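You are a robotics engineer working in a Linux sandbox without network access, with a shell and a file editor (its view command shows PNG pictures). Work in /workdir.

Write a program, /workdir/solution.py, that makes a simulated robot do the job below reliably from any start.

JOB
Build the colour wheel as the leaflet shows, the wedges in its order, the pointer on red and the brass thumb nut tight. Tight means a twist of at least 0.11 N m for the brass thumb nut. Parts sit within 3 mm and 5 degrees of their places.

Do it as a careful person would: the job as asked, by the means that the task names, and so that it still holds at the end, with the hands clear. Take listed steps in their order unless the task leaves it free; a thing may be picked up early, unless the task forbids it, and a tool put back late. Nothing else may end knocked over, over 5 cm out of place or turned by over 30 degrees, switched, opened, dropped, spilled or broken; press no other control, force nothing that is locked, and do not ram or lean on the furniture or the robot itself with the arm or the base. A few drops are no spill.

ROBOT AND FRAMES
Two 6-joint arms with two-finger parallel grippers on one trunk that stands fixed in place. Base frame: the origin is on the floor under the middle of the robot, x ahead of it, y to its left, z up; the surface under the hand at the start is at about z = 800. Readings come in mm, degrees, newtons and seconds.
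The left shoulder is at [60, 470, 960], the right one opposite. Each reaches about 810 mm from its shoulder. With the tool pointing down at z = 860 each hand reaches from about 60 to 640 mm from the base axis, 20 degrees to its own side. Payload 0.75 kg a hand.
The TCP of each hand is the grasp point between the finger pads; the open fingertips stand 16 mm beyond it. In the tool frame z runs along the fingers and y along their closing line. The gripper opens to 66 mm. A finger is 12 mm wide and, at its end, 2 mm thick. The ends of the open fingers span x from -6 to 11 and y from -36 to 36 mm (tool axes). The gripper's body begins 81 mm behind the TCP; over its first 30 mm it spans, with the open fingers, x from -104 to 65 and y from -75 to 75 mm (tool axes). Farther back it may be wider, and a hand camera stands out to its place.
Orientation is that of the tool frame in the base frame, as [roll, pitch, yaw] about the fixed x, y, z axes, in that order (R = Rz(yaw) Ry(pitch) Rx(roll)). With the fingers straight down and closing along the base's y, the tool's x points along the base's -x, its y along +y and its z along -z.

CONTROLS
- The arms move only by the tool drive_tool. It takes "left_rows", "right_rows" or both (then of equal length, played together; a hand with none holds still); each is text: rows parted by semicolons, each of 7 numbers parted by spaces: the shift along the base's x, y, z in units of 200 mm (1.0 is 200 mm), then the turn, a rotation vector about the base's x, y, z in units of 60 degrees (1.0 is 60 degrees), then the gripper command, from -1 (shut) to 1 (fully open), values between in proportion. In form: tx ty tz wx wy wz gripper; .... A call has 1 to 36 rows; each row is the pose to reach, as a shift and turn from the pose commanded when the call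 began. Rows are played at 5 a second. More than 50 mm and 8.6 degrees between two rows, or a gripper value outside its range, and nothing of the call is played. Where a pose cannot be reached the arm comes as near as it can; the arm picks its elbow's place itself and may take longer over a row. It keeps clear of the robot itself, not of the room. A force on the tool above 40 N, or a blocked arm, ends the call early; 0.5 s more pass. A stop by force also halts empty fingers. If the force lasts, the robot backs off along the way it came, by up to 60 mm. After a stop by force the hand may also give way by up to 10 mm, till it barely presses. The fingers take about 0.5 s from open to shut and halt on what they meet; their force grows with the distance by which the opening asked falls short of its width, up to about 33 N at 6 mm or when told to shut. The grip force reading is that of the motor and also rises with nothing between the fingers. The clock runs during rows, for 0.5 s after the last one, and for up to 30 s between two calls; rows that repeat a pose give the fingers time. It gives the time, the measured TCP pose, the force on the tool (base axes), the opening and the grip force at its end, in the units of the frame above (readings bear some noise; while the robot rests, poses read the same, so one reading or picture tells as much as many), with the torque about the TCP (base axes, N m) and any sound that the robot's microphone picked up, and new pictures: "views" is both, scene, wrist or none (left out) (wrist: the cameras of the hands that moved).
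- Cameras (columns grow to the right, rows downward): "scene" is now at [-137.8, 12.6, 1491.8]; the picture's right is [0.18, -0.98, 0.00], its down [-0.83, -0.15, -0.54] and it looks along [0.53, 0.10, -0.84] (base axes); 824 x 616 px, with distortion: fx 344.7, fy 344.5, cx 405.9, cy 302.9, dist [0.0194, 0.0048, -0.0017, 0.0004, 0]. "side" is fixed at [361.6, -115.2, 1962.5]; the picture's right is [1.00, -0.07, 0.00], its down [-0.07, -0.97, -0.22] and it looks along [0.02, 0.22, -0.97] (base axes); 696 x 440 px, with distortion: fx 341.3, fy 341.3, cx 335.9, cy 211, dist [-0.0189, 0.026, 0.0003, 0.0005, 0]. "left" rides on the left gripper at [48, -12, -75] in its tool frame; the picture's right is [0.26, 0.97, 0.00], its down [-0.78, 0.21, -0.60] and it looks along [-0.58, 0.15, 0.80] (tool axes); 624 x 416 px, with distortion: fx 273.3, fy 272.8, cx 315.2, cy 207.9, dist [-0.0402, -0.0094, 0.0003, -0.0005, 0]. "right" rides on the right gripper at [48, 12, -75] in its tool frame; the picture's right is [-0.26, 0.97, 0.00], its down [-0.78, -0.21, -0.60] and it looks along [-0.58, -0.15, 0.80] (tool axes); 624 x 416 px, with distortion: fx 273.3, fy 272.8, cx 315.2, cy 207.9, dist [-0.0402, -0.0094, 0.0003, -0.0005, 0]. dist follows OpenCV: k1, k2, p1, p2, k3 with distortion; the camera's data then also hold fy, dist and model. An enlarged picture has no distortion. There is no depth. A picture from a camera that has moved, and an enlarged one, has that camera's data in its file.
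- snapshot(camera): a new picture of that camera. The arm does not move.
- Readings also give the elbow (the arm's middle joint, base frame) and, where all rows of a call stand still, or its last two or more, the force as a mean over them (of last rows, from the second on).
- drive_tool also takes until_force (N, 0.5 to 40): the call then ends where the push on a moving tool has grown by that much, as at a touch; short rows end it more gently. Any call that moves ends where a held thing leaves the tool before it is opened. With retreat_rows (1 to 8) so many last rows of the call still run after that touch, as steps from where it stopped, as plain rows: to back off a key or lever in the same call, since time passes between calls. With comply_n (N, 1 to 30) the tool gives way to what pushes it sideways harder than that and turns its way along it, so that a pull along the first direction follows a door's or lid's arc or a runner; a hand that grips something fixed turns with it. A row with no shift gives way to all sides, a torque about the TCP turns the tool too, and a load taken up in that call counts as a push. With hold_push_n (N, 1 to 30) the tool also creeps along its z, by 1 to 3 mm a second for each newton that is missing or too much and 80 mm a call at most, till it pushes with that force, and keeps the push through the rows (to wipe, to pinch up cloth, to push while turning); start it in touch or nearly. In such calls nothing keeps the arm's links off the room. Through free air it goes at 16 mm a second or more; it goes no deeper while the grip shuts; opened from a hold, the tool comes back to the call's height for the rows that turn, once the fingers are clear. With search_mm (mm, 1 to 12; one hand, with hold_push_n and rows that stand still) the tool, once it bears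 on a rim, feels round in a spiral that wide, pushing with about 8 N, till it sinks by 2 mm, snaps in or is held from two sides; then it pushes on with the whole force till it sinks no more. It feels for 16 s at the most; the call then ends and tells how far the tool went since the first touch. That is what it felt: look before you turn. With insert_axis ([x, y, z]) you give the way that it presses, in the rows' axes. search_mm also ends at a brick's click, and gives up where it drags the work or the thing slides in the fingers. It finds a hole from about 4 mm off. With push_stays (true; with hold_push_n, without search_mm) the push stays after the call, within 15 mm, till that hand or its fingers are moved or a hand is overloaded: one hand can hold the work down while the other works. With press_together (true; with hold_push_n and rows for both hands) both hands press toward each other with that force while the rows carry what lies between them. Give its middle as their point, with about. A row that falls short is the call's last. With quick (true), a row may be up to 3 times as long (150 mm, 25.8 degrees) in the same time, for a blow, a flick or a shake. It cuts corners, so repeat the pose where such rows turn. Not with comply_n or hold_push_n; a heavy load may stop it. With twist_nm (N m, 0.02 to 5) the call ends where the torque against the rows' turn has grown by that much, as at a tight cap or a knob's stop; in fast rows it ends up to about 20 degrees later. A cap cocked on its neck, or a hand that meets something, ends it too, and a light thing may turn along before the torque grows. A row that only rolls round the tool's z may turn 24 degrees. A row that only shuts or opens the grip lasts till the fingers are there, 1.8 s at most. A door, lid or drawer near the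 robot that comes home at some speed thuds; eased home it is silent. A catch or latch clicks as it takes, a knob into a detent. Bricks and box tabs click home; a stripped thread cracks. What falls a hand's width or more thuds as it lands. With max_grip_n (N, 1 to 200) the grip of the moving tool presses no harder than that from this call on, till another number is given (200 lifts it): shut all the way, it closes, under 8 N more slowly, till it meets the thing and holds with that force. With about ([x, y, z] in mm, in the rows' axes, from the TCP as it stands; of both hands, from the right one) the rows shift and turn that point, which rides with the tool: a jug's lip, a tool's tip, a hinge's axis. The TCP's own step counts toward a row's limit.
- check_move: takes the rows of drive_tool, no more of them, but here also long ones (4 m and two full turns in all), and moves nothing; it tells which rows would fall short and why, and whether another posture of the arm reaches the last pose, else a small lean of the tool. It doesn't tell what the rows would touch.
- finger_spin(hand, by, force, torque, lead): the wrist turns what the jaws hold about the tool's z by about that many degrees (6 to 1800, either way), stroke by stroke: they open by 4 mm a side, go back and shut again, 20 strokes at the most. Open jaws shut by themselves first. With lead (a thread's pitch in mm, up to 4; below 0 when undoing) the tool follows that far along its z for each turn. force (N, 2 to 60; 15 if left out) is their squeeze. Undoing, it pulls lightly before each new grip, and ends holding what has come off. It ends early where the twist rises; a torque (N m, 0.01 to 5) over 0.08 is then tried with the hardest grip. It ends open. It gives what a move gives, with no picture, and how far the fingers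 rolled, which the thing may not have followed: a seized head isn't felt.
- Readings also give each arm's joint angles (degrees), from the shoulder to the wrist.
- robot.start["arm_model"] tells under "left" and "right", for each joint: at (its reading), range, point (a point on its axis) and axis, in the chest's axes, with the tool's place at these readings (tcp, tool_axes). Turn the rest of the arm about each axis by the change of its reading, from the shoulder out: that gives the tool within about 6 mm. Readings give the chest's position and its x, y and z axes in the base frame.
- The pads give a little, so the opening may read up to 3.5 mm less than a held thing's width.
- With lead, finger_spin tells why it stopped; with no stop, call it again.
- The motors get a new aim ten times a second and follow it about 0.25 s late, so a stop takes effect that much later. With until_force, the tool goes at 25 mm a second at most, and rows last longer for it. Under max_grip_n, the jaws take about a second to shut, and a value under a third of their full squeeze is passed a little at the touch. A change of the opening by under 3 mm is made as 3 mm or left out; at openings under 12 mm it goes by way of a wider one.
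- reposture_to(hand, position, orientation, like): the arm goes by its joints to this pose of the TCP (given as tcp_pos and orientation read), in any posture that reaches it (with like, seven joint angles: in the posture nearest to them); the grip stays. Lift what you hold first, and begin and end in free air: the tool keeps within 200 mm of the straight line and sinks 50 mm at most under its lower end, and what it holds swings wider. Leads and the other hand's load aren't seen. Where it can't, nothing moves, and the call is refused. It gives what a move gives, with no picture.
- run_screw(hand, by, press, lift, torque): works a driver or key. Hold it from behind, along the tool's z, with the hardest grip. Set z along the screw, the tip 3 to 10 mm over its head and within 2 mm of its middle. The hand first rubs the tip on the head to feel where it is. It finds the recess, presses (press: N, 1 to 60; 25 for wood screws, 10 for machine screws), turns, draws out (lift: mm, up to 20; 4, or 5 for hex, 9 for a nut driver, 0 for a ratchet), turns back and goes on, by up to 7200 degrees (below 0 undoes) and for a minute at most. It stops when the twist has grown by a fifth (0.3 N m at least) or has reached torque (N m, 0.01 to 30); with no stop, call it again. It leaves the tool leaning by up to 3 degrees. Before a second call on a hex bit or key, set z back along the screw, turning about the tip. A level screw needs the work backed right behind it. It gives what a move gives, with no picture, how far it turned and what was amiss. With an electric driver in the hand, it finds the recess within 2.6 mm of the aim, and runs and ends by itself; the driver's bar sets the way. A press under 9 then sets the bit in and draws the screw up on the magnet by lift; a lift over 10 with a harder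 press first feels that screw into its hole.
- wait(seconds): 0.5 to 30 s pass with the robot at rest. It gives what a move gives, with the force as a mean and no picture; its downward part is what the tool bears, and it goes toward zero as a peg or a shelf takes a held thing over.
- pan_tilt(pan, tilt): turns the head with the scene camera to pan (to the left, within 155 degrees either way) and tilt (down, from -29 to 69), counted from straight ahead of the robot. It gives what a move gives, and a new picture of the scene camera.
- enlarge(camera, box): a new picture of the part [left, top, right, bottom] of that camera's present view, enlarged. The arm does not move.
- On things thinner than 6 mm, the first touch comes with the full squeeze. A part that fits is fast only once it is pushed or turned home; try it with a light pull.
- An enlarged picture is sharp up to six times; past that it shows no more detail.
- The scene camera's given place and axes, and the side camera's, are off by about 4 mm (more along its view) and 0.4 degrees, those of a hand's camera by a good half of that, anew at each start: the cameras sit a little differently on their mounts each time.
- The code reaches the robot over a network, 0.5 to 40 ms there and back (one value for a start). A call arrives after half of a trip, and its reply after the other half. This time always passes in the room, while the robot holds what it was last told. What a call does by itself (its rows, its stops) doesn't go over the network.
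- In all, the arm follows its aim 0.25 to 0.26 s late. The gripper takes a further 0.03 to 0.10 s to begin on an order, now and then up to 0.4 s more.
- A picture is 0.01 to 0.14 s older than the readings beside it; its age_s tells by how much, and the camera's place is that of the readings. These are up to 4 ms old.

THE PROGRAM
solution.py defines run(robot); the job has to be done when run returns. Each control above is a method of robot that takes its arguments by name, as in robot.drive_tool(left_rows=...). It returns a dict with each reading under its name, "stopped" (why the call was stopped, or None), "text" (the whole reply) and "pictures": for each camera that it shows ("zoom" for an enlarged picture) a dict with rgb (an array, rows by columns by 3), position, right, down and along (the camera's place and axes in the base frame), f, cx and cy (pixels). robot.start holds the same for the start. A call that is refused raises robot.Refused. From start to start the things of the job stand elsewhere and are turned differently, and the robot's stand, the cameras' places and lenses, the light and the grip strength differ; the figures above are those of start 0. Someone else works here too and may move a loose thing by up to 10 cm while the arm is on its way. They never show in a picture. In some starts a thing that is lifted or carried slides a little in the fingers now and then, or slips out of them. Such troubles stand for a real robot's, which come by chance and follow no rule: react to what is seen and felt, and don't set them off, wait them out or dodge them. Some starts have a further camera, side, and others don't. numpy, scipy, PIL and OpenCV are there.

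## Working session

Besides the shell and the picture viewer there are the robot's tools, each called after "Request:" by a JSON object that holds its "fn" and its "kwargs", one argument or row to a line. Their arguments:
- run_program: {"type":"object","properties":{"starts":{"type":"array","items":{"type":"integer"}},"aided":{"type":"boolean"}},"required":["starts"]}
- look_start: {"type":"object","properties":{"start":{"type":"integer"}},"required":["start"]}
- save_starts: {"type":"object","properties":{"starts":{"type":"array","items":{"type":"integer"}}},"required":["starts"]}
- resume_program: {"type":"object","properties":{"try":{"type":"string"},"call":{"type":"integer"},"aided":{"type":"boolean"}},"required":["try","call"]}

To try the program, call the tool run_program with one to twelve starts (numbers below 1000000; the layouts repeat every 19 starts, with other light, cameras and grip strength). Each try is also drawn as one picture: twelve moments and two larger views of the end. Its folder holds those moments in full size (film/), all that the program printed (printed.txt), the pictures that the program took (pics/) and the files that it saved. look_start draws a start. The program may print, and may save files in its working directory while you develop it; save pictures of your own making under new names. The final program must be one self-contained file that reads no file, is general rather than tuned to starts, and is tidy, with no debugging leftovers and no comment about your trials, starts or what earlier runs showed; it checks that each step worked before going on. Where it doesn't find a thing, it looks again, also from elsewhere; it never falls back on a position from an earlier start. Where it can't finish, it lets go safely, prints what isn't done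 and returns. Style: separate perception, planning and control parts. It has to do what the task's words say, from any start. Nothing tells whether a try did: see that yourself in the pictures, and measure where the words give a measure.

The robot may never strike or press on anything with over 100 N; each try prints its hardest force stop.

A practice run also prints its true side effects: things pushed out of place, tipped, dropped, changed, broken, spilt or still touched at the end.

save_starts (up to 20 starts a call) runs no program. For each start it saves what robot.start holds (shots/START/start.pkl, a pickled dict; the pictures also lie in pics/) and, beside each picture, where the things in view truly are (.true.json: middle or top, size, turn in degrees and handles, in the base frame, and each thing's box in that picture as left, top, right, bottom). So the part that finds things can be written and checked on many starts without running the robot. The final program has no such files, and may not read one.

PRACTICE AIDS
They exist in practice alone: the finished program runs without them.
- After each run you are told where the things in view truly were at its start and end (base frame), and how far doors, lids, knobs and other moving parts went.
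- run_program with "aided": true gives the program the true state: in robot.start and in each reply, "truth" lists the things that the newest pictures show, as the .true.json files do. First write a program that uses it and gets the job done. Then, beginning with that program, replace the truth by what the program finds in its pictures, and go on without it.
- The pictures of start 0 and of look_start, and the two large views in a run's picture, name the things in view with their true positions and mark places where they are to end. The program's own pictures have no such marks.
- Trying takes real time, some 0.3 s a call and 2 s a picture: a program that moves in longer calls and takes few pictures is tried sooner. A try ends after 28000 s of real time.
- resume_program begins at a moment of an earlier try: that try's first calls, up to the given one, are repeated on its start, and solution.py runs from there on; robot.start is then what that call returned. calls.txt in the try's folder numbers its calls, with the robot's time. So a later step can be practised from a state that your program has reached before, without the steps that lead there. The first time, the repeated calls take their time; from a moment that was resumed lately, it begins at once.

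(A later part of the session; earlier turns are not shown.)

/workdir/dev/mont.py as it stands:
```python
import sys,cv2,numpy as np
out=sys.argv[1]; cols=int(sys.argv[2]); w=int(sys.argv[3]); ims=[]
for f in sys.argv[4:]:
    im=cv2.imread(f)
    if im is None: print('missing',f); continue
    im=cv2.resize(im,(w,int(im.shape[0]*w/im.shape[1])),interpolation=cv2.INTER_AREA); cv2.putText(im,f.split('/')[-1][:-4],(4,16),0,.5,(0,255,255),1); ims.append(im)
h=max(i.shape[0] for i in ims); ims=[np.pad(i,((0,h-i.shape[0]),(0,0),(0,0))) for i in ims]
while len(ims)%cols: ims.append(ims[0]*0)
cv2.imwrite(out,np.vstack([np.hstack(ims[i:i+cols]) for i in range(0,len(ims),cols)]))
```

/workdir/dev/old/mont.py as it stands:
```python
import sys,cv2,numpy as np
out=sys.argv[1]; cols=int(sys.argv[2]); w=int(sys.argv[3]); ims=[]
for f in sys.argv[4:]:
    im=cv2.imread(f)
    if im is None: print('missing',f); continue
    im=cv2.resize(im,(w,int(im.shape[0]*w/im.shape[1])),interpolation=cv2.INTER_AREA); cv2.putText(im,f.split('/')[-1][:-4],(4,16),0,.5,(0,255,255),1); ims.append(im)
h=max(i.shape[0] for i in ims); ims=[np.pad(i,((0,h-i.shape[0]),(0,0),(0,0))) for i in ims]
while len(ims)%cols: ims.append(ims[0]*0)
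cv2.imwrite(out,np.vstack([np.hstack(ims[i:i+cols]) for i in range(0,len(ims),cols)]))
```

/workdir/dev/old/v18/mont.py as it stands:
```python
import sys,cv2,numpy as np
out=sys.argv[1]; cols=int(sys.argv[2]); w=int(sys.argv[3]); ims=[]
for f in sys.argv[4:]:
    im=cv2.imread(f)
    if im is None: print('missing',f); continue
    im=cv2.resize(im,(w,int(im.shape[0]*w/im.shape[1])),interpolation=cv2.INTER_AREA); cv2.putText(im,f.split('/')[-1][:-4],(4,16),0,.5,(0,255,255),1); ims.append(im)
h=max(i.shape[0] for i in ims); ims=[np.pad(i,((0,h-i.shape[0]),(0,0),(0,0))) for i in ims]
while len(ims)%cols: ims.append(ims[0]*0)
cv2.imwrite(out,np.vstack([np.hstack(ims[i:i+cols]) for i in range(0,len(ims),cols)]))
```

Request:
{"fn": "run_program", "kwargs": {
  "starts": [140,141,142,143,144,145,146,147,148,149,150,151]
}}

```text
start 140: the program ran to its end; ended at 847 s after 503 calls; force stops 0; side effects: none; picture: runs/036_start140/film.png
truly, at the start (base frame, mm): colour wheel base middle [316.0, -80.0, 843.0], turned -90.0 degrees; red wedge middle [247.0, -321.0, 820.0], turned -16.0 degrees; orange wedge middle [266.0, 86.0, 820.0], turned -65.0 degrees; yellow wedge middle [445.0, 178.0, 821.0], turned -104.0 degrees; green wedge middle [271.0, -230.0, 820.0], turned 170.0 degrees; teal wedge middle [436.0, 76.0, 821.0], turned 166.0 degrees; blue wedge middle [277.0, -497.0, 817.0], turned -128.0 degrees; purple wedge middle [248.0, 172.0, 820.0], turned 2.0 degrees; pink wedge middle [366.0, -228.0, 820.0], turned 170.0 degrees; grey hub middle [410.0, 329.0, 821.0], turned 121.0 degrees; white pointer middle [357.0, -382.0, 814.0], turned -111.0 degrees; brass thumb nut middle [294.0, 335.0, 808.0], turned 112.0 degrees; colour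 wheel work board middle [316.0, -80.0, 804.0], turned -90.0 degrees
truly, at the end (base frame, mm): colour wheel base middle [317.0, -84.0, 843.0], turned -94.0 degrees; red wedge middle [383.0, -89.0, 835.0], turned -4.0 degrees; orange wedge middle [360.0, -135.0, 835.0], turned -50.0 degrees; yellow wedge middle [312.0, -151.0, 835.0], turned -94.0 degrees; green wedge middle [267.0, -129.0, 835.0], turned -139.0 degrees; teal wedge middle [250.0, -80.0, 835.0], turned 176.0 degrees; blue wedge middle [273.0, -34.0, 835.0], turned 131.0 degrees; purple wedge middle [321.0, -18.0, 835.0], turned 86.0 degrees; pink wedge middle [367.0, -41.0, 835.0], turned 41.0 degrees; grey hub middle [317.0, -84.0, 838.0], turned -31.0 degrees; white pointer middle [333.0, -85.0, 857.0], turned -94.0 degrees; brass thumb nut middle [317.0, -84.0, 871.0], turned 179.0 degrees
Trying again: the left arm stopped early: stopped in row 7 (left hand): the held thing left the tool; the commanded pose is now the measured one
The yellow wedge has slipped from the fingers.
Trying again: the right arm stopped early: stopped in row 11 (right hand): the held thing left the tool; the commanded pose is now the measured one
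The pink wedge has slipped from the fingers.
The colour wheel is built.

start 141: the program ran to its end; ended at 872 s after 494 calls; force stops 0; side effects: none; picture: runs/036_start141/film.png
truly, at the start (base frame, mm): colour wheel base middle [465.0, 60.0, 843.0], turned -90.0 degrees; red wedge middle [545.0, -190.0, 820.0], turned -86.0 degrees; orange wedge middle [409.0, 217.0, 820.0], turned 147.0 degrees; yellow wedge middle [544.0, 318.0, 820.0], turned 25.0 degrees; green wedge middle [421.0, -91.0, 820.0], turned 170.0 degrees; teal wedge middle [562.0, 217.0, 820.0], turned 107.0 degrees; blue wedge middle [435.0, -218.0, 820.0], turned -76.0 degrees; purple wedge middle [419.0, 319.0, 820.0], turned -10.0 degrees; pink wedge middle [516.0, -88.0, 820.0], turned 170.0 degrees; grey hub middle [582.0, 446.0, 822.0], turned 60.0 degrees; white pointer middle [516.0, -298.0, 814.0], turned 83.0 degrees; brass thumb nut middle [364.0, 470.0, 809.0], turned 146.0 degrees; colour wheel work board middle [465.0, 60.0, 804.0], turned -90.0 degrees
truly, at the end (base frame, mm): colour wheel base middle [457.0, 67.0, 843.0], turned -96.0 degrees; red wedge middle [523.0, 60.0, 835.0], turned -6.0 degrees; orange wedge middle [499.0, 15.0, 835.0], turned -51.0 degrees; yellow wedge middle [451.0, 0.0, 835.0], turned -96.0 degrees; green wedge middle [405.0, 25.0, 835.0], turned -141.0 degrees; teal wedge middle [391.0, 74.0, 835.0], turned 174.0 degrees; blue wedge middle [415.0, 120.0, 835.0], turned 129.0 degrees; purple wedge middle [464.0, 134.0, 835.0], turned 84.0 degrees; pink wedge middle [510.0, 109.0, 835.0], turned 39.0 degrees; grey hub middle [457.0, 67.0, 838.0], turned -23.0 degrees; white pointer middle [473.0, 66.0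, 857.0], turned -96.0 degrees; brass thumb nut middle [457.0, 67.0, 871.0], turned 21.0 degrees
The colour wheel is built.

start 142: the program ran to its end; ended at 920 s after 509 calls; force stops 0; side effects: none; picture: runs/036_start142/film.png
truly, at the start (base frame, mm): colour wheel base middle [466.0, -30.0, 843.0], turned -90.0 degrees; red wedge middle [563.0, -435.0, 819.0], turned -129.0 degrees; orange wedge middle [440.0, 123.0, 820.0], turned 99.0 degrees; yellow wedge middle [566.0, 236.0, 820.0], turned 130.0 degrees; green wedge middle [421.0, -180.0, 820.0], turned 170.0 degrees; teal wedge middle [399.0, 330.0, 820.0], turned -158.0 degrees; blue wedge middle [539.0, -303.0, 820.0], turned 91.0 degrees; purple wedge middle [508.0, 338.0, 820.0], turned 95.0 degrees; pink wedge middle [516.0, -178.0, 820.0], turned 170.0 degrees; grey hub middle [595.0, 331.0, 821.0], turned -80.0 degrees; white pointer middle [451.0, -403.0, 814.0], turned 125.0 degrees; brass thumb nut middle [404.0, 181.0, 817.0], turned 174.0 degrees; colour wheel work board middle [466.0, -30.0, 804.0], turned -90.0 degrees
truly, at the end (base frame, mm): colour wheel base middle [450.0, -54.0, 843.0], turned -97.0 degrees; red wedge middle [516.0, -62.0, 835.0], turned -7.0 degrees; orange wedge middle [491.0, -107.0, 835.0], turned -52.0 degrees; yellow wedge middle [442.0, -120.0, 835.0], turned -97.0 degrees; green wedge middle [398.0, -95.0, 835.0], turned -143.0 degrees; teal wedge middle [384.0, -45.0, 835.0], turned 173.0 degrees; blue wedge middle [410.0, -1.0, 835.0], turned 128.0 degrees; purple wedge middle [459.0, 12.0, 835.0], turned 83.0 degrees; pink wedge middle [503.0, -13.0, 835.0], turned 37.0 degrees; grey hub middle [450.0, -55.0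, 838.0], turned -132.0 degrees; white pointer middle [466.0, -56.0, 857.0], turned -99.0 degrees; brass thumb nut middle [450.0, -54.0, 871.0], turned -133.0 degrees
The colour wheel is built.

start 143: the program ran to its end; ended at 916 s after 514 calls; force stops 0; side effects: none; picture: runs/036_start143/film.png
truly, at the start (base frame, mm): colour wheel base middle [417.0, -135.0, 843.0], turned -89.0 degrees; red wedge middle [487.0, -380.0, 820.0], turned -79.0 degrees; orange wedge middle [320.0, 217.0, 820.0], turned 61.0 degrees; yellow wedge middle [340.0, 27.0, 820.0], turned 179.0 degrees; green wedge middle [374.0, -285.0, 820.0], turned 171.0 degrees; teal wedge middle [435.0, 20.0, 820.0], turned -119.0 degrees; blue wedge middle [385.0, -465.0, 820.0], turned -177.0 degrees; purple wedge middle [434.0, 169.0, 820.0], turned -57.0 degrees; pink wedge middle [506.0, -294.0, 820.0], turned 61.0 degrees; grey hub middle [534.0, 204.0, 822.0], turned -124.0 degrees; white pointer middle [493.0, -464.0, 814.0], turned 107.0 degrees; brass thumb nut middle [412.0, 243.0, 817.0], turned 126.0 degrees; colour wheel work board middle [417.0, -135.0, 804.0], turned -89.0 degrees
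truly, at the end (base frame, mm): colour wheel base middle [418.0, -144.0, 843.0], turned -100.0 degrees; red wedge middle [483.0, -155.0, 835.0], turned -10.0 degrees; orange wedge middle [456.0, -199.0, 835.0], turned -55.0 degrees; yellow wedge middle [406.0, -210.0, 835.0], turned -100.0 degrees; green wedge middle [363.0, -182.0, 835.0], turned -145.0 degrees; teal wedge middle [352.0, -133.0, 835.0], turned 170.0 degrees; blue wedge middle [379.0, -89.0, 835.0], turned 125.0 degrees; purple wedge middle [429.0, -78.0, 835.0], turned 80.0 degrees; pink wedge middle [472.0, -105.0, 835.0], turned 35.0 degrees; grey hub middle [417.0, -144.0, 838.0], turned 61.0 degrees; white pointer middle [433.0, -147.0, 857.0], turned -101.0 degrees; brass thumb nut middle [418.0, -144.0, 871.0], turned -30.0 degrees
The yellow wedge does not sit in its place.
The colour wheel is built.

start 144: the program ran to its end; ended at 942 s after 502 calls; force stops 0; side effects: none; picture: runs/036_start144/film.png
truly, at the start (base frame, mm): colour wheel base middle [466.0, -130.0, 843.0], turned -90.0 degrees; red wedge middle [572.0, -526.0, 820.0], turned 159.0 degrees; orange wedge middle [394.0, 72.0, 820.0], turned -150.0 degrees; yellow wedge middle [590.0, 112.0, 819.0], turned -87.0 degrees; green wedge middle [421.0, -280.0, 820.0], turned 170.0 degrees; teal wedge middle [518.0, 25.0, 820.0], turned 0.0 degrees; blue wedge middle [393.0, -399.0, 820.0], turned 156.0 degrees; purple wedge middle [459.0, 232.0, 820.0], turned 24.0 degrees; pink wedge middle [595.0, -323.0, 819.0], turned 66.0 degrees; grey hub middle [561.0, 234.0, 823.0], turned 123.0 degrees; white pointer middle [444.0, -497.0, 814.0], turned -62.0 degrees; brass thumb nut middle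 [392.0, 258.0, 817.0], turned 52.0 degrees; colour wheel work board middle [466.0, -130.0, 804.0], turned -90.0 degrees
truly, at the end (base frame, mm): colour wheel base middle [462.0, -137.0, 843.0], turned -96.0 degrees; red wedge middle [528.0, -143.0, 835.0], turned -6.0 degrees; orange wedge middle [504.0, -189.0, 835.0], turned -51.0 degrees; yellow wedge middle [455.0, -203.0, 835.0], turned -95.0 degrees; green wedge middle [410.0, -179.0, 835.0], turned -141.0 degrees; teal wedge middle [395.0, -130.0, 835.0], turned 174.0 degrees; blue wedge middle [419.0, -85.0, 835.0], turned 129.0 degrees; purple wedge middle [468.0, -70.0, 835.0], turned 84.0 degrees; pink wedge middle [513.0, -95.0, 835.0], turned 39.0 degrees; grey hub middle [462.0, -137.0, 838.0], turned -47.0 degrees; white pointer middle [477.0, -138.0, 857.0], turned -96.0 degrees; brass thumb nut middle [462.0, -137.0, 871.0], turned 27.0 degrees
The colour wheel is built.

start 145: the program ran to its end; ended at 867 s after 487 calls; force stops 0; side effects: none; picture: runs/036_start145/film.png
truly, at the start (base frame, mm): colour wheel base middle [466.0, -30.0, 843.0], turned -90.0 degrees; red wedge middle [396.0, -295.0, 820.0], turned 32.0 degrees; orange wedge middle [372.0, 125.0, 820.0], turned -57.0 degrees; yellow wedge middle [384.0, 240.0, 820.0], turned 22.0 degrees; green wedge middle [452.0, -194.0, 820.0], turned 15.0 degrees; teal wedge middle [473.0, 182.0, 820.0], turned -20.0 degrees; blue wedge middle [403.0, -391.0, 820.0], turned 175.0 degrees; purple wedge middle [368.0, 353.0, 820.0], turned -20.0 degrees; pink wedge middle [582.0, -195.0, 820.0], turned -88.0 degrees; grey hub middle [558.0, 356.0, 823.0], turned -118.0 degrees; white pointer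 middle [588.0, -307.0, 812.0], turned 179.0 degrees; brass thumb nut middle [584.0, 173.0, 815.0], turned 159.0 degrees; colour wheel work board middle [466.0, -30.0, 804.0], turned -90.0 degrees
truly, at the end (base frame, mm): colour wheel base middle [464.0, -35.0, 843.0], turned -98.0 degrees; red wedge middle [530.0, -45.0, 835.0], turned -8.0 degrees; orange wedge middle [503.0, -89.0, 835.0], turned -53.0 degrees; yellow wedge middle [455.0, -101.0, 835.0], turned -98.0 degrees; green wedge middle [410.0, -75.0, 835.0], turned -143.0 degrees; teal wedge middle [398.0, -26.0, 835.0], turned 172.0 degrees; blue wedge middle [424.0, 18.0, 835.0], turned 127.0 degrees; purple wedge middle [474.0, 31.0, 835.0], turned 82.0 degrees; pink wedge middle [518.0, 4.0, 835.0], turned 37.0 degrees; grey hub middle [464.0, -35.0, 838.0], turned -112.0 degrees; white pointer middle [480.0, -38.0, 857.0], turned -99.0 degrees; brass thumb nut middle [464.0, -35.0, 871.0], turned 125.0 degrees
The colour wheel is built.

start 146: the program ran to its end; ended at 1382 s after 779 calls; force stops 0; side effects: none; picture: runs/036_start146/film.png
truly, at the start (base frame, mm): colour wheel base middle [516.0, -30.0, 843.0], turned -90.0 degrees; red wedge middle [646.0, -192.0, 818.0], turned -154.0 degrees; orange wedge middle [423.0, 160.0, 820.0], turned 13.0 degrees; yellow wedge middle [568.0, 230.0, 820.0], turned -10.0 degrees; green wedge middle [471.0, -180.0, 820.0], turned 170.0 degrees; teal wedge middle [643.0, 123.0, 821.0], turned 90.0 degrees; blue wedge middle [471.0, -325.0, 820.0], turned 86.0 degrees; purple wedge middle [500.0, 218.0, 820.0], turned -177.0 degrees; pink wedge middle [566.0, -178.0, 820.0], turned 170.0 degrees; grey hub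 middle [487.0, 311.0, 823.0], turned -18.0 degrees; white pointer middle [549.0, -402.0, 814.0], turned 6.0 degrees; brass thumb nut middle [639.0, 282.0, 814.0], turned -72.0 degrees; colour wheel work board middle [516.0, -30.0, 804.0], turned -90.0 degrees
truly, at the end (base frame, mm): colour wheel base middle [510.0, -41.0, 843.0], turned -101.0 degrees; red wedge middle [576.0, -54.0, 835.0], turned -11.0 degrees; orange wedge middle [547.0, -97.0, 835.0], turned -56.0 degrees; yellow wedge middle [498.0, -106.0, 835.0], turned -101.0 degrees; green wedge middle [455.0, -78.0, 835.0], turned -146.0 degrees; teal wedge middle [445.0, -29.0, 835.0], turned 169.0 degrees; blue wedge middle [473.0, 14.0, 835.0], turned 124.0 degrees; purple wedge middle [523.0, 24.0, 835.0], turned 79.0 degrees; pink wedge middle [566.0, -4.0, 835.0], turned 34.0 degrees; grey hub middle [510.0, -42.0, 838.0], turned -122.0 degrees; white pointer middle [526.0, -44.0, 857.0], turned -99.0 degrees; brass thumb nut middle [510.0, -41.0, 871.0], turned 153.0 degrees
Trying again: the right arm stopped early: stopped in row 4 (right hand): the held thing left the tool; the commanded pose is now the measured one
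The red wedge has slipped from the fingers.
Trying again: the right arm stopped early: stopped in row 7 (right hand): the held thing left the tool; the commanded pose is now the measured one
The red wedge has slipped from the fingers.
Trying again: the fingers missed the yellow wedge
Trying again: the nut is no longer where it was
Trying again: the nut is no longer where it was
The colour wheel is built.

start 147: the program ran to its end; ended at 805 s after 464 calls; force stops 0; side effects: none; picture: runs/036_start147/film.png
truly, at the start (base frame, mm): colour wheel base middle [416.0, -30.0, 843.0], turned -90.0 degrees; red wedge middle [532.0, -201.0, 820.0], turned 0.0 degrees; orange wedge middle [331.0, 168.0, 820.0], turned -14.0 degrees; yellow wedge middle [468.0, 230.0, 820.0], turned -10.0 degrees; green wedge middle [472.0, -442.0, 818.0], turned -108.0 degrees; teal wedge middle [468.0, 125.0, 820.0], turned 0.0 degrees; blue wedge middle [316.0, -183.0, 820.0], turned 69.0 degrees; purple wedge middle [379.0, 255.0, 820.0], turned 95.0 degrees; pink wedge middle [324.0, -374.0, 820.0], turned 51.0 degrees; grey hub middle [433.0, 376.0, 822.0], turned 143.0 degrees; white pointer middle [509.0, -315.0, 814.0], turned 141.0 degrees; brass thumb nut middle [519.0, 312.0, 817.0], turned -137.0 degrees; colour wheel work board middle [416.0, -30.0, 804.0], turned -90.0 degrees
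truly, at the end (base frame, mm): colour wheel base middle [415.0, -40.0, 843.0], turned -98.0 degrees; red wedge middle [481.0, -50.0, 835.0], turned -8.0 degrees; orange wedge middle [455.0, -93.0, 835.0], turned -54.0 degrees; yellow wedge middle [406.0, -106.0, 835.0], turned -98.0 degrees; green wedge middle [362.0, -80.0, 835.0], turned -143.0 degrees; teal wedge middle [349.0, -31.0, 835.0], turned 172.0 degrees; blue wedge middle [375.0, 13.0, 835.0], turned 127.0 degrees; purple wedge middle [425.0, 26.0, 835.0], turned 82.0 degrees; pink wedge middle [468.0, -1.0, 835.0], turned 37.0 degrees; grey hub middle [415.0, -41.0, 838.0], turned -16.0 degrees; white pointer middle [431.0, -43.0, 857.0], turned -99.0 degrees; brass thumb nut middle [415.0, -40.0, 871.0], turned -132.0 degrees
The colour wheel is built.

start 148: the program ran to its end; ended at 949 s after 567 calls; force stops 0; side effects: none; picture: runs/036_start148/film.png
truly, at the start (base frame, mm): colour wheel base middle [466.0, -80.0, 843.0], turned -90.0 degrees; red wedge middle [545.0, -367.0, 820.0], turned 84.0 degrees; orange wedge middle [421.0, 75.0, 820.0], turned 180.0 degrees; yellow wedge middle [493.0, 223.0, 820.0], turned 1.0 degrees; green wedge middle [406.0, -334.0, 820.0], turned -175.0 degrees; teal wedge middle [585.0, 151.0, 819.0], turned -161.0 degrees; blue wedge middle [421.0, -484.0, 819.0], turned -10.0 degrees; purple wedge middle [495.0, 323.0, 820.0], turned 104.0 degrees; pink wedge middle [488.0, -273.0, 820.0], turned -55.0 degrees; grey hub middle [585.0, 306.0, 822.0], turned 104.0 degrees; white pointer middle [545.0, -506.0, 809.0], turned -115.0 degrees; brass thumb nut middle [499.0, 114.0, 817.0], turned 58.0 degrees; colour wheel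 work board middle [466.0, -80.0, 804.0], turned -90.0 degrees
truly, at the end (base frame, mm): colour wheel base middle [462.0, -83.0, 843.0], turned -93.0 degrees; red wedge middle [529.0, -87.0, 835.0], turned -3.0 degrees; orange wedge middle [507.0, -133.0, 835.0], turned -48.0 degrees; yellow wedge middle [459.0, -150.0, 835.0], turned -93.0 degrees; green wedge middle [413.0, -128.0, 835.0], turned -138.0 degrees; teal wedge middle [396.0, -80.0, 835.0], turned 177.0 degrees; blue wedge middle [418.0, -34.0, 835.0], turned 132.0 degrees; purple wedge middle [466.0, -17.0, 835.0], turned 87.0 degrees; pink wedge middle [512.0, -39.0, 835.0], turned 42.0 degrees; grey hub middle [462.0, -84.0, 838.0], turned 24.0 degrees; white pointer middle [479.0, -85.0, 857.0], turned -94.0 degrees; brass thumb nut middle [462.0, -83.0, 871.0], turned -52.0 degrees
The colour wheel is built.

start 149: the program ran to its end; ended at 903 s after 528 calls; force stops 0; side effects: none; picture: runs/036_start149/film.png
truly, at the start (base frame, mm): colour wheel base middle [466.0, 20.0, 843.0], turned -90.0 degrees; red wedge middle [471.0, -390.0, 818.0], turned 76.0 degrees; orange wedge middle [421.0, 175.0, 820.0], turned 180.0 degrees; yellow wedge middle [552.0, 276.0, 820.0], turned 18.0 degrees; green wedge middle [421.0, -130.0, 820.0], turned 170.0 degrees; teal wedge middle [495.0, 193.0, 820.0], turned 81.0 degrees; blue wedge middle [382.0, -296.0, 820.0], turned 146.0 degrees; purple wedge middle [380.0, 265.0, 820.0], turned 13.0 degrees; pink wedge middle [516.0, -128.0, 820.0], turned 170.0 degrees; grey hub middle [471.0, 380.0, 823.0], turned -110.0 degrees; white pointer middle [547.0, -401.0, 811.0], turned -169.0 degrees; brass thumb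 nut middle [389.0, 366.0, 817.0], turned -8.0 degrees; colour wheel work board middle [466.0, 20.0, 804.0], turned -90.0 degrees
truly, at the end (base frame, mm): colour wheel base middle [442.0, 48.0, 843.0], turned -91.0 degrees; red wedge middle [510.0, 46.0, 835.0], turned -1.0 degrees; orange wedge middle [489.0, -1.0, 835.0], turned -46.0 degrees; yellow wedge middle [441.0, -19.0, 835.0], turned -91.0 degrees; green wedge middle [394.0, 2.0, 835.0], turned -136.0 degrees; teal wedge middle [376.0, 50.0, 835.0], turned 179.0 degrees; blue wedge middle [397.0, 96.0, 835.0], turned 134.0 degrees; purple wedge middle [444.0, 115.0, 835.0], turned 89.0 degrees; pink wedge middle [491.0, 94.0, 835.0], turned 44.0 degrees; grey hub middle [443.0, 47.0, 838.0], turned -51.0 degrees; white pointer middle [458.0, 48.0, 857.0], turned -91.0 degrees; brass thumb nut middle [442.0, 48.0, 871.0], turned -87.0 degrees
The red wedge does not sit in its place.
The colour wheel is built.

start 150: the program ran to its end; ended at 708 s after 412 calls; force stops 0; side effects: none; picture: runs/036_start150/film.png
truly, at the start (base frame, mm): colour wheel base middle [316.0, -30.0, 843.0], turned -90.0 degrees; red wedge middle [383.0, -440.0, 817.0], turned 93.0 degrees; orange wedge middle [271.0, 125.0, 820.0], turned -180.0 degrees; yellow wedge middle [374.0, 156.0, 820.0], turned -160.0 degrees; green wedge middle [389.0, -312.0, 820.0], turned 65.0 degrees; teal wedge middle [442.0, 315.0, 819.0], turned -86.0 degrees; blue wedge middle [242.0, -355.0, 820.0], turned 42.0 degrees; purple wedge middle [271.0, 230.0, 820.0], turned -10.0 degrees; pink wedge middle [303.0, -217.0, 820.0], turned 105.0 degrees; grey hub middle [235.0, 388.0, 819.0], turned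 91.0 degrees; white pointer middle [354.0, -375.0, 814.0], turned -90.0 degrees; brass thumb nut middle [314.0, 350.0, 817.0], turned 28.0 degrees; colour wheel work board middle [316.0, -30.0, 804.0], turned -90.0 degrees
truly, at the end (base frame, mm): colour wheel base middle [309.0, -23.0, 843.0], turned -94.0 degrees; red wedge middle [375.0, -28.0, 835.0], turned -4.0 degrees; orange wedge middle [352.0, -73.0, 835.0], turned -49.0 degrees; yellow wedge middle [305.0, -90.0, 835.0], turned -94.0 degrees; green wedge middle [259.0, -66.0, 835.0], turned -139.0 degrees; teal wedge middle [243.0, -18.0, 835.0], turned 176.0 degrees; blue wedge middle [266.0, 28.0, 835.0], turned 131.0 degrees; purple wedge middle [313.0, 44.0, 835.0], turned 86.0 degrees; pink wedge middle [359.0, 21.0, 835.0], turned 41.0 degrees; grey hub middle [309.0, -23.0, 838.0], turned -160.0 degrees; white pointer middle [325.0, -25.0, 857.0], turned -96.0 degrees; brass thumb nut middle [309.0, -23.0, 871.0], turned 146.0 degrees
The colour wheel is built.

start 151: the program ran to its end; ended at 816 s after 475 calls; force stops 0; side effects: none; picture: runs/036_start151/film.png
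truly, at the start (base frame, mm): colour wheel base middle [366.0, 70.0, 843.0], turned -90.0 degrees; red wedge middle [495.0, -148.0, 818.0], turned -140.0 degrees; orange wedge middle [321.0, 225.0, 820.0], turned 180.0 degrees; yellow wedge middle [492.0, 471.0, 819.0], turned -17.0 degrees; green wedge middle [279.0, -272.0, 820.0], turned -15.0 degrees; teal wedge middle [458.0, 244.0, 820.0], turned -115.0 degrees; blue wedge middle [365.0, -183.0, 820.0], turned -159.0 degrees; purple wedge middle [272.0, 322.0, 820.0], turned -32.0 degrees; pink wedge middle [317.0, -90.0, 820.0], turned -55.0 degrees; grey hub middle [474.0, 339.0, 823.0], turned 53.0 degrees; white pointer middle [457.0, -288.0, 814.0], turned -136.0 degrees; brass thumb nut middle [312.0, 460.0, 817.0], turned 3.0 degrees; colour wheel work board middle [366.0, 70.0, 804.0], turned -90.0 degrees
truly, at the end (base frame, mm): colour wheel base middle [359.0, 77.0, 843.0], turned -97.0 degrees; red wedge middle [425.0, 69.0, 835.0], turned -7.0 degrees; orange wedge middle [400.0, 24.0, 835.0], turned -52.0 degrees; yellow wedge middle [351.0, 11.0, 835.0], turned -98.0 degrees; green wedge middle [306.0, 36.0, 835.0], turned -142.0 degrees; teal wedge middle [292.0, 85.0, 835.0], turned 173.0 degrees; blue wedge middle [318.0, 130.0, 835.0], turned 127.0 degrees; purple wedge middle [367.0, 143.0, 835.0], turned 82.0 degrees; pink wedge middle [412.0, 118.0, 835.0], turned 39.0 degrees; grey hub middle [360.0, 77.0, 838.0], turned 60.0 degrees; white pointer middle [375.0, 75.0, 857.0], turned -97.0 degrees; brass thumb nut middle [359.0, 77.0, 871.0], turned 84.0 degrees
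The green wedge does not sit in its place.
The colour wheel is built.
```

```bash
cd /workdir; ls runs/036_start146 runs/036_start146/film; md5sum solution.py; cat > /tmp/m.py <<'E'
import numpy as np
# true end poses from the run's reply: base(x,y,yaw), 8 wedges (x,y,yaw), hub(x,y), pointer(x,y,yaw), nut(x,y)
D={
140:"317 -84 -94 383 -89 -4 360 -135 -50 312 -151 -94 267 -129 -139 250 -80 176 273 -34 131 321 -18 86 367 -41 41 317 -84 333 -85 -94 317 -84",
141:"457 67 -96 523 60 -6 499 15 -51 451 0 -96 405 25 -141 391 74 174 415 120 129 464 134 84 510 109 39 457 67 473 66 -96 457 67",
142:"450 -54 -97 516 -62 -7 491 -107 -52 442 -120 -97 398 -95 -143 384 -45 173 410 -1 128 459 12 83 503 -13 37 450 -55 466 -56 -99 450 -54",
143:"418 -144 -100 483 -155 -10 456 -199 -55 406 -210 -100 363 -182 -145 352 -133 170 379 -89 125 429 -78 80 472 -105 35 417 -144 433 -147 -101 418 -144",
144:"462 -137 -96 528 -143 -6 504 -189 -51 455 -203 -95 410 -179 -141 395 -130 174 419 -85 129 468 -70 84 513 -95 39 462 -137 477 -138 -96 462 -137",
145:"464 -35 -98 530 -45 -8 503 -89 -53 455 -101 -98 410 -75 -143 398 -26 172 424 18 127 474 31 82 518 4 37 464 -35 480 -38 -99 464 -35",
146:"510 -41 -101 576 -54 -11 547 -97 -56 498 -106 -101 455 -78 -146 445 -29 169 473 14 124 523 24 79 566 -4 34 510 -42 526 -44 -99 510 -41",
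147:"415 -40 -98 481 -50 -8 455 -93 -54 406 -106 -98 362 -80 -143 349 -31 172 375 13 127 425 26 82 468 -1 37 415 -41 431 -43 -99 415 -40",
148:"462 -83 -93 529 -87 -3 507 -133 -48 459 -150 -93 413 -128 -138 396 -80 177 418 -34 132 466 -17 87 512 -39 42 462 -84 479 -85 -94 462 -83",
149:"442 48 -91 510 46 -1 489 -1 -46 441 -19 -91 394 2 -136 376 50 179 397 96 134 444 115 89 491 94 44 443 47 458 48 -91 442 48",
150:"309 -23 -94 375 -28 -4 352 -73 -49 305 -90 -94 259 -66 -139 243 -18 176 266 28 131 313 44 86 359 21 41 309 -23 325 -25 -96 309 -23",
151:"359 77 -97 425 69 -7 400 24 -52 351 11 -98 306 36 -142 292 85 173 318 130 127 367 143 82 412 118 39 360 77 375 75 -97 359 77"}
w=lambda a:(a+180)%360-180
h=lambda a:np.array([np.cos(np.radians(a)),np.sin(np.radians(a))])
for s,t in D.items():
    v=np.array(t.split(),float); b,y=v[:2],v[2]+90; W=v[3:27].reshape(8,3)
    dp=max(np.linalg.norm(W[i,:2]-b-67*h(y-45*i)) for i in range(8)); da=max(abs(w(W[i,2]-y+45*i)) for i in range(8))
    print(s,'wedges %.1f mm %.0f deg | hub %.1f | pointer %.1f mm %.0f deg | nut %.1f'%(dp,da,np.linalg.norm(v[27:29]-b),np.linalg.norm(v[29:31]-b-16*h(y)),abs(w(v[31]-v[2])),np.linalg.norm(v[32:34]-b)))
E
python3 /tmp/m.py; for s in 140 143 146 149 151; do grep -i -c -E "thud|crack" runs/036_start$s/calls.txt; done; head -5 runs/036_start146/calls.txt | cut -c1-250
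```

```text
runs/036_start146:
calls.txt
film
film.png
pics
printed.txt
solution.py

runs/036_start146/film:
00_0s.png
01_45s.png
02_88s.png
03_187s.png
04_301s.png
05_434s.png
06_612s.png
07_758s.png
08_843s.png
09_1018s.png
10_1197s.png
11_1382s.png
e7281ef414289b0a94be085c35b3e20b  solution.py
140 wedges 1.2 mm 1 deg | hub 0.0 | pointer 0.1 mm 0 deg | nut 0.0
141 wedges 1.1 mm 0 deg | hub 0.0 | pointer 0.7 mm 0 deg | nut 0.0
142 wedges 1.3 mm 1 deg | hub 1.0 | pointer 0.1 mm 2 deg | nut 0.0
143 wedges 1.2 mm 0 deg | hub 1.0 | pointer 0.8 mm 1 deg | nut 0.0
144 wedges 1.2 mm 1 deg | hub 0.0 | pointer 1.1 mm 0 deg | nut 0.0
145 wedges 1.4 mm 0 deg | hub 0.0 | pointer 0.8 mm 1 deg | nut 0.0
146 wedges 1.1 mm 0 deg | hub 1.0 | pointer 0.3 mm 2 deg | nut 0.0
147 wedges 1.4 mm 1 deg | hub 1.0 | pointer 0.8 mm 1 deg | nut 0.0
148 wedges 1.1 mm 0 deg | hub 1.0 | pointer 1.5 mm 1 deg | nut 0.0
149 wedges 1.6 mm 0 deg | hub 1.4 | pointer 0.3 mm 0 deg | nut 0.0
150 wedges 1.1 mm 0 deg | hub 0.0 | pointer 0.9 mm 2 deg | nut 0.0
151 wedges 0.5 mm 1 deg | hub 1.0 | pointer 0.1 mm 0 deg | nut 0.0
0
0
0
0
0
1 0.8 s reposture_to
2 5.5 s drive_tool
3 6.3 s reposture_to
4 10.8 s drive_tool
5 11.9 s pan_tilt
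```

View /workdir/runs/036_start146/film.png

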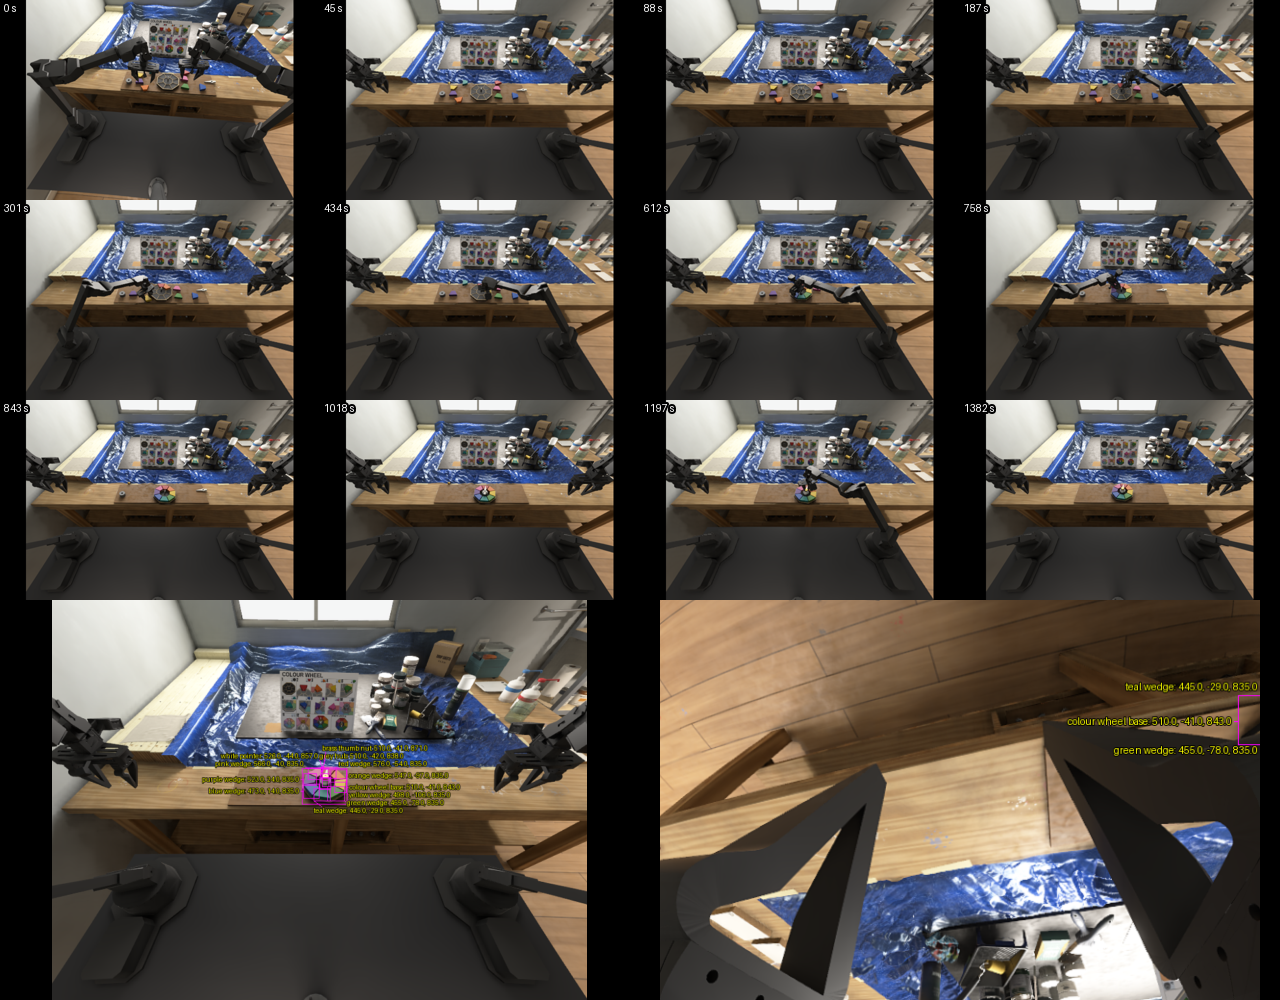

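```bash
cd /workdir; f=""; for s in 140 141 142 143 144 145 146 147 148 149 150 151; do f="$f $(ls runs/036_start$s/pics/*zoom*.png runs/036_start$s/pics/*zoom*.jpg 2>/dev/null | sort | tail -1)"; done; echo $f; python3 dev/mont.py /workdir/v/m.png 4 400 $f
```

```text
runs/036_start140/pics/549_zoom.png runs/036_start141/pics/546_zoom.png runs/036_start142/pics/560_zoom.png runs/036_start143/pics/564_zoom.png runs/036_start144/pics/553_zoom.png runs/036_start145/pics/538_zoom.png runs/036_start146/pics/833_zoom.png runs/036_start147/pics/513_zoom.png runs/036_start148/pics/619_zoom.png runs/036_start149/pics/578_zoom.png runs/036_start150/pics/459_zoom.png runs/036_start151/pics/523_zoom.png
```

View /workdir/v/m.png

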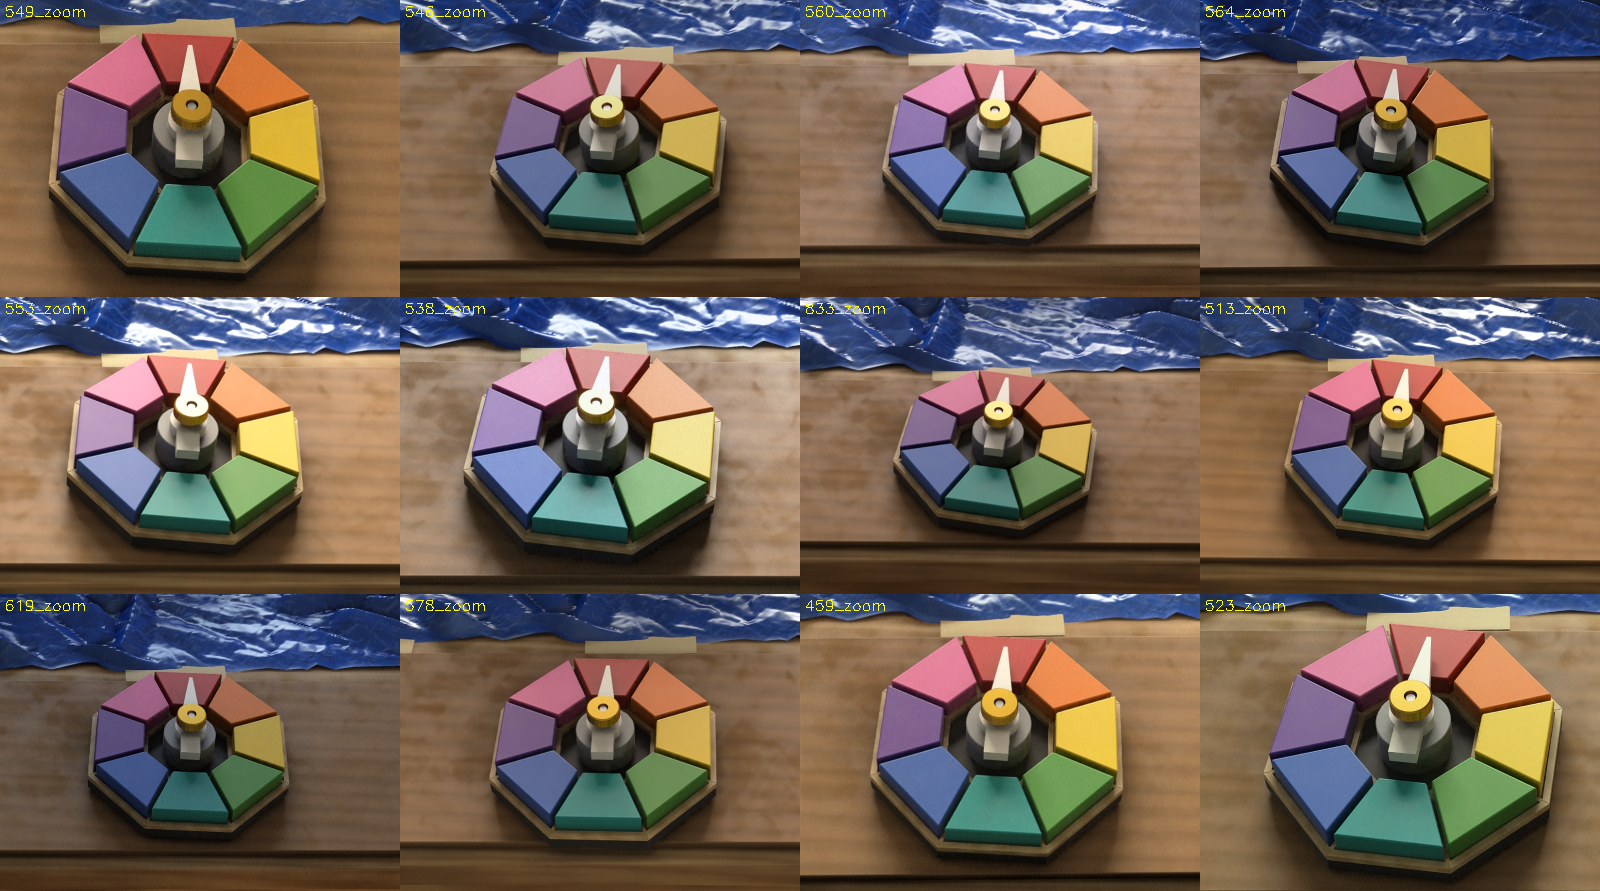

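```bash
cd /workdir; for s in 143 149 151; do echo $s; ls runs/036_start$s/pics | grep -E "scene.png" | tr '\n' ' '; echo; done; f=""; for s in 143 149 151; do n=$(ls runs/036_start$s/pics | grep -E "scene.png" | sed -n 4p | cut -c1-3); for k in $(ls runs/036_start$s/pics | grep -E "scene.png" | sed -n 3,5p | cut -c1-3); do f="$f runs/036_start$s/pics/$(printf %03d $((10#$k+1)))_zoom.png"; done; done; echo $f; python3 dev/mont.py /workdir/v/m.png 3 450 $f
```

```text
143
000_scene.png 006_scene.png 024_scene.png 132_scene.png 318_scene.png 560_scene.png 
149
000_scene.png 006_scene.png 025_scene.png 076_scene.png 189_scene.png 253_scene.png 351_scene.png 366_scene.png 368_scene.png 577_scene.png 
151
000_scene.png 007_scene.png 026_scene.png 121_scene.png 153_scene.png 302_scene.png 519_scene.png 
runs/036_start143/pics/025_zoom.png runs/036_start143/pics/133_zoom.png runs/036_start143/pics/319_zoom.png runs/036_start149/pics/026_zoom.png runs/036_start149/pics/077_zoom.png runs/036_start149/pics/190_zoom.png runs/036_start151/pics/027_zoom.png runs/036_start151/pics/122_zoom.png runs/036_start151/pics/154_zoom.png
```

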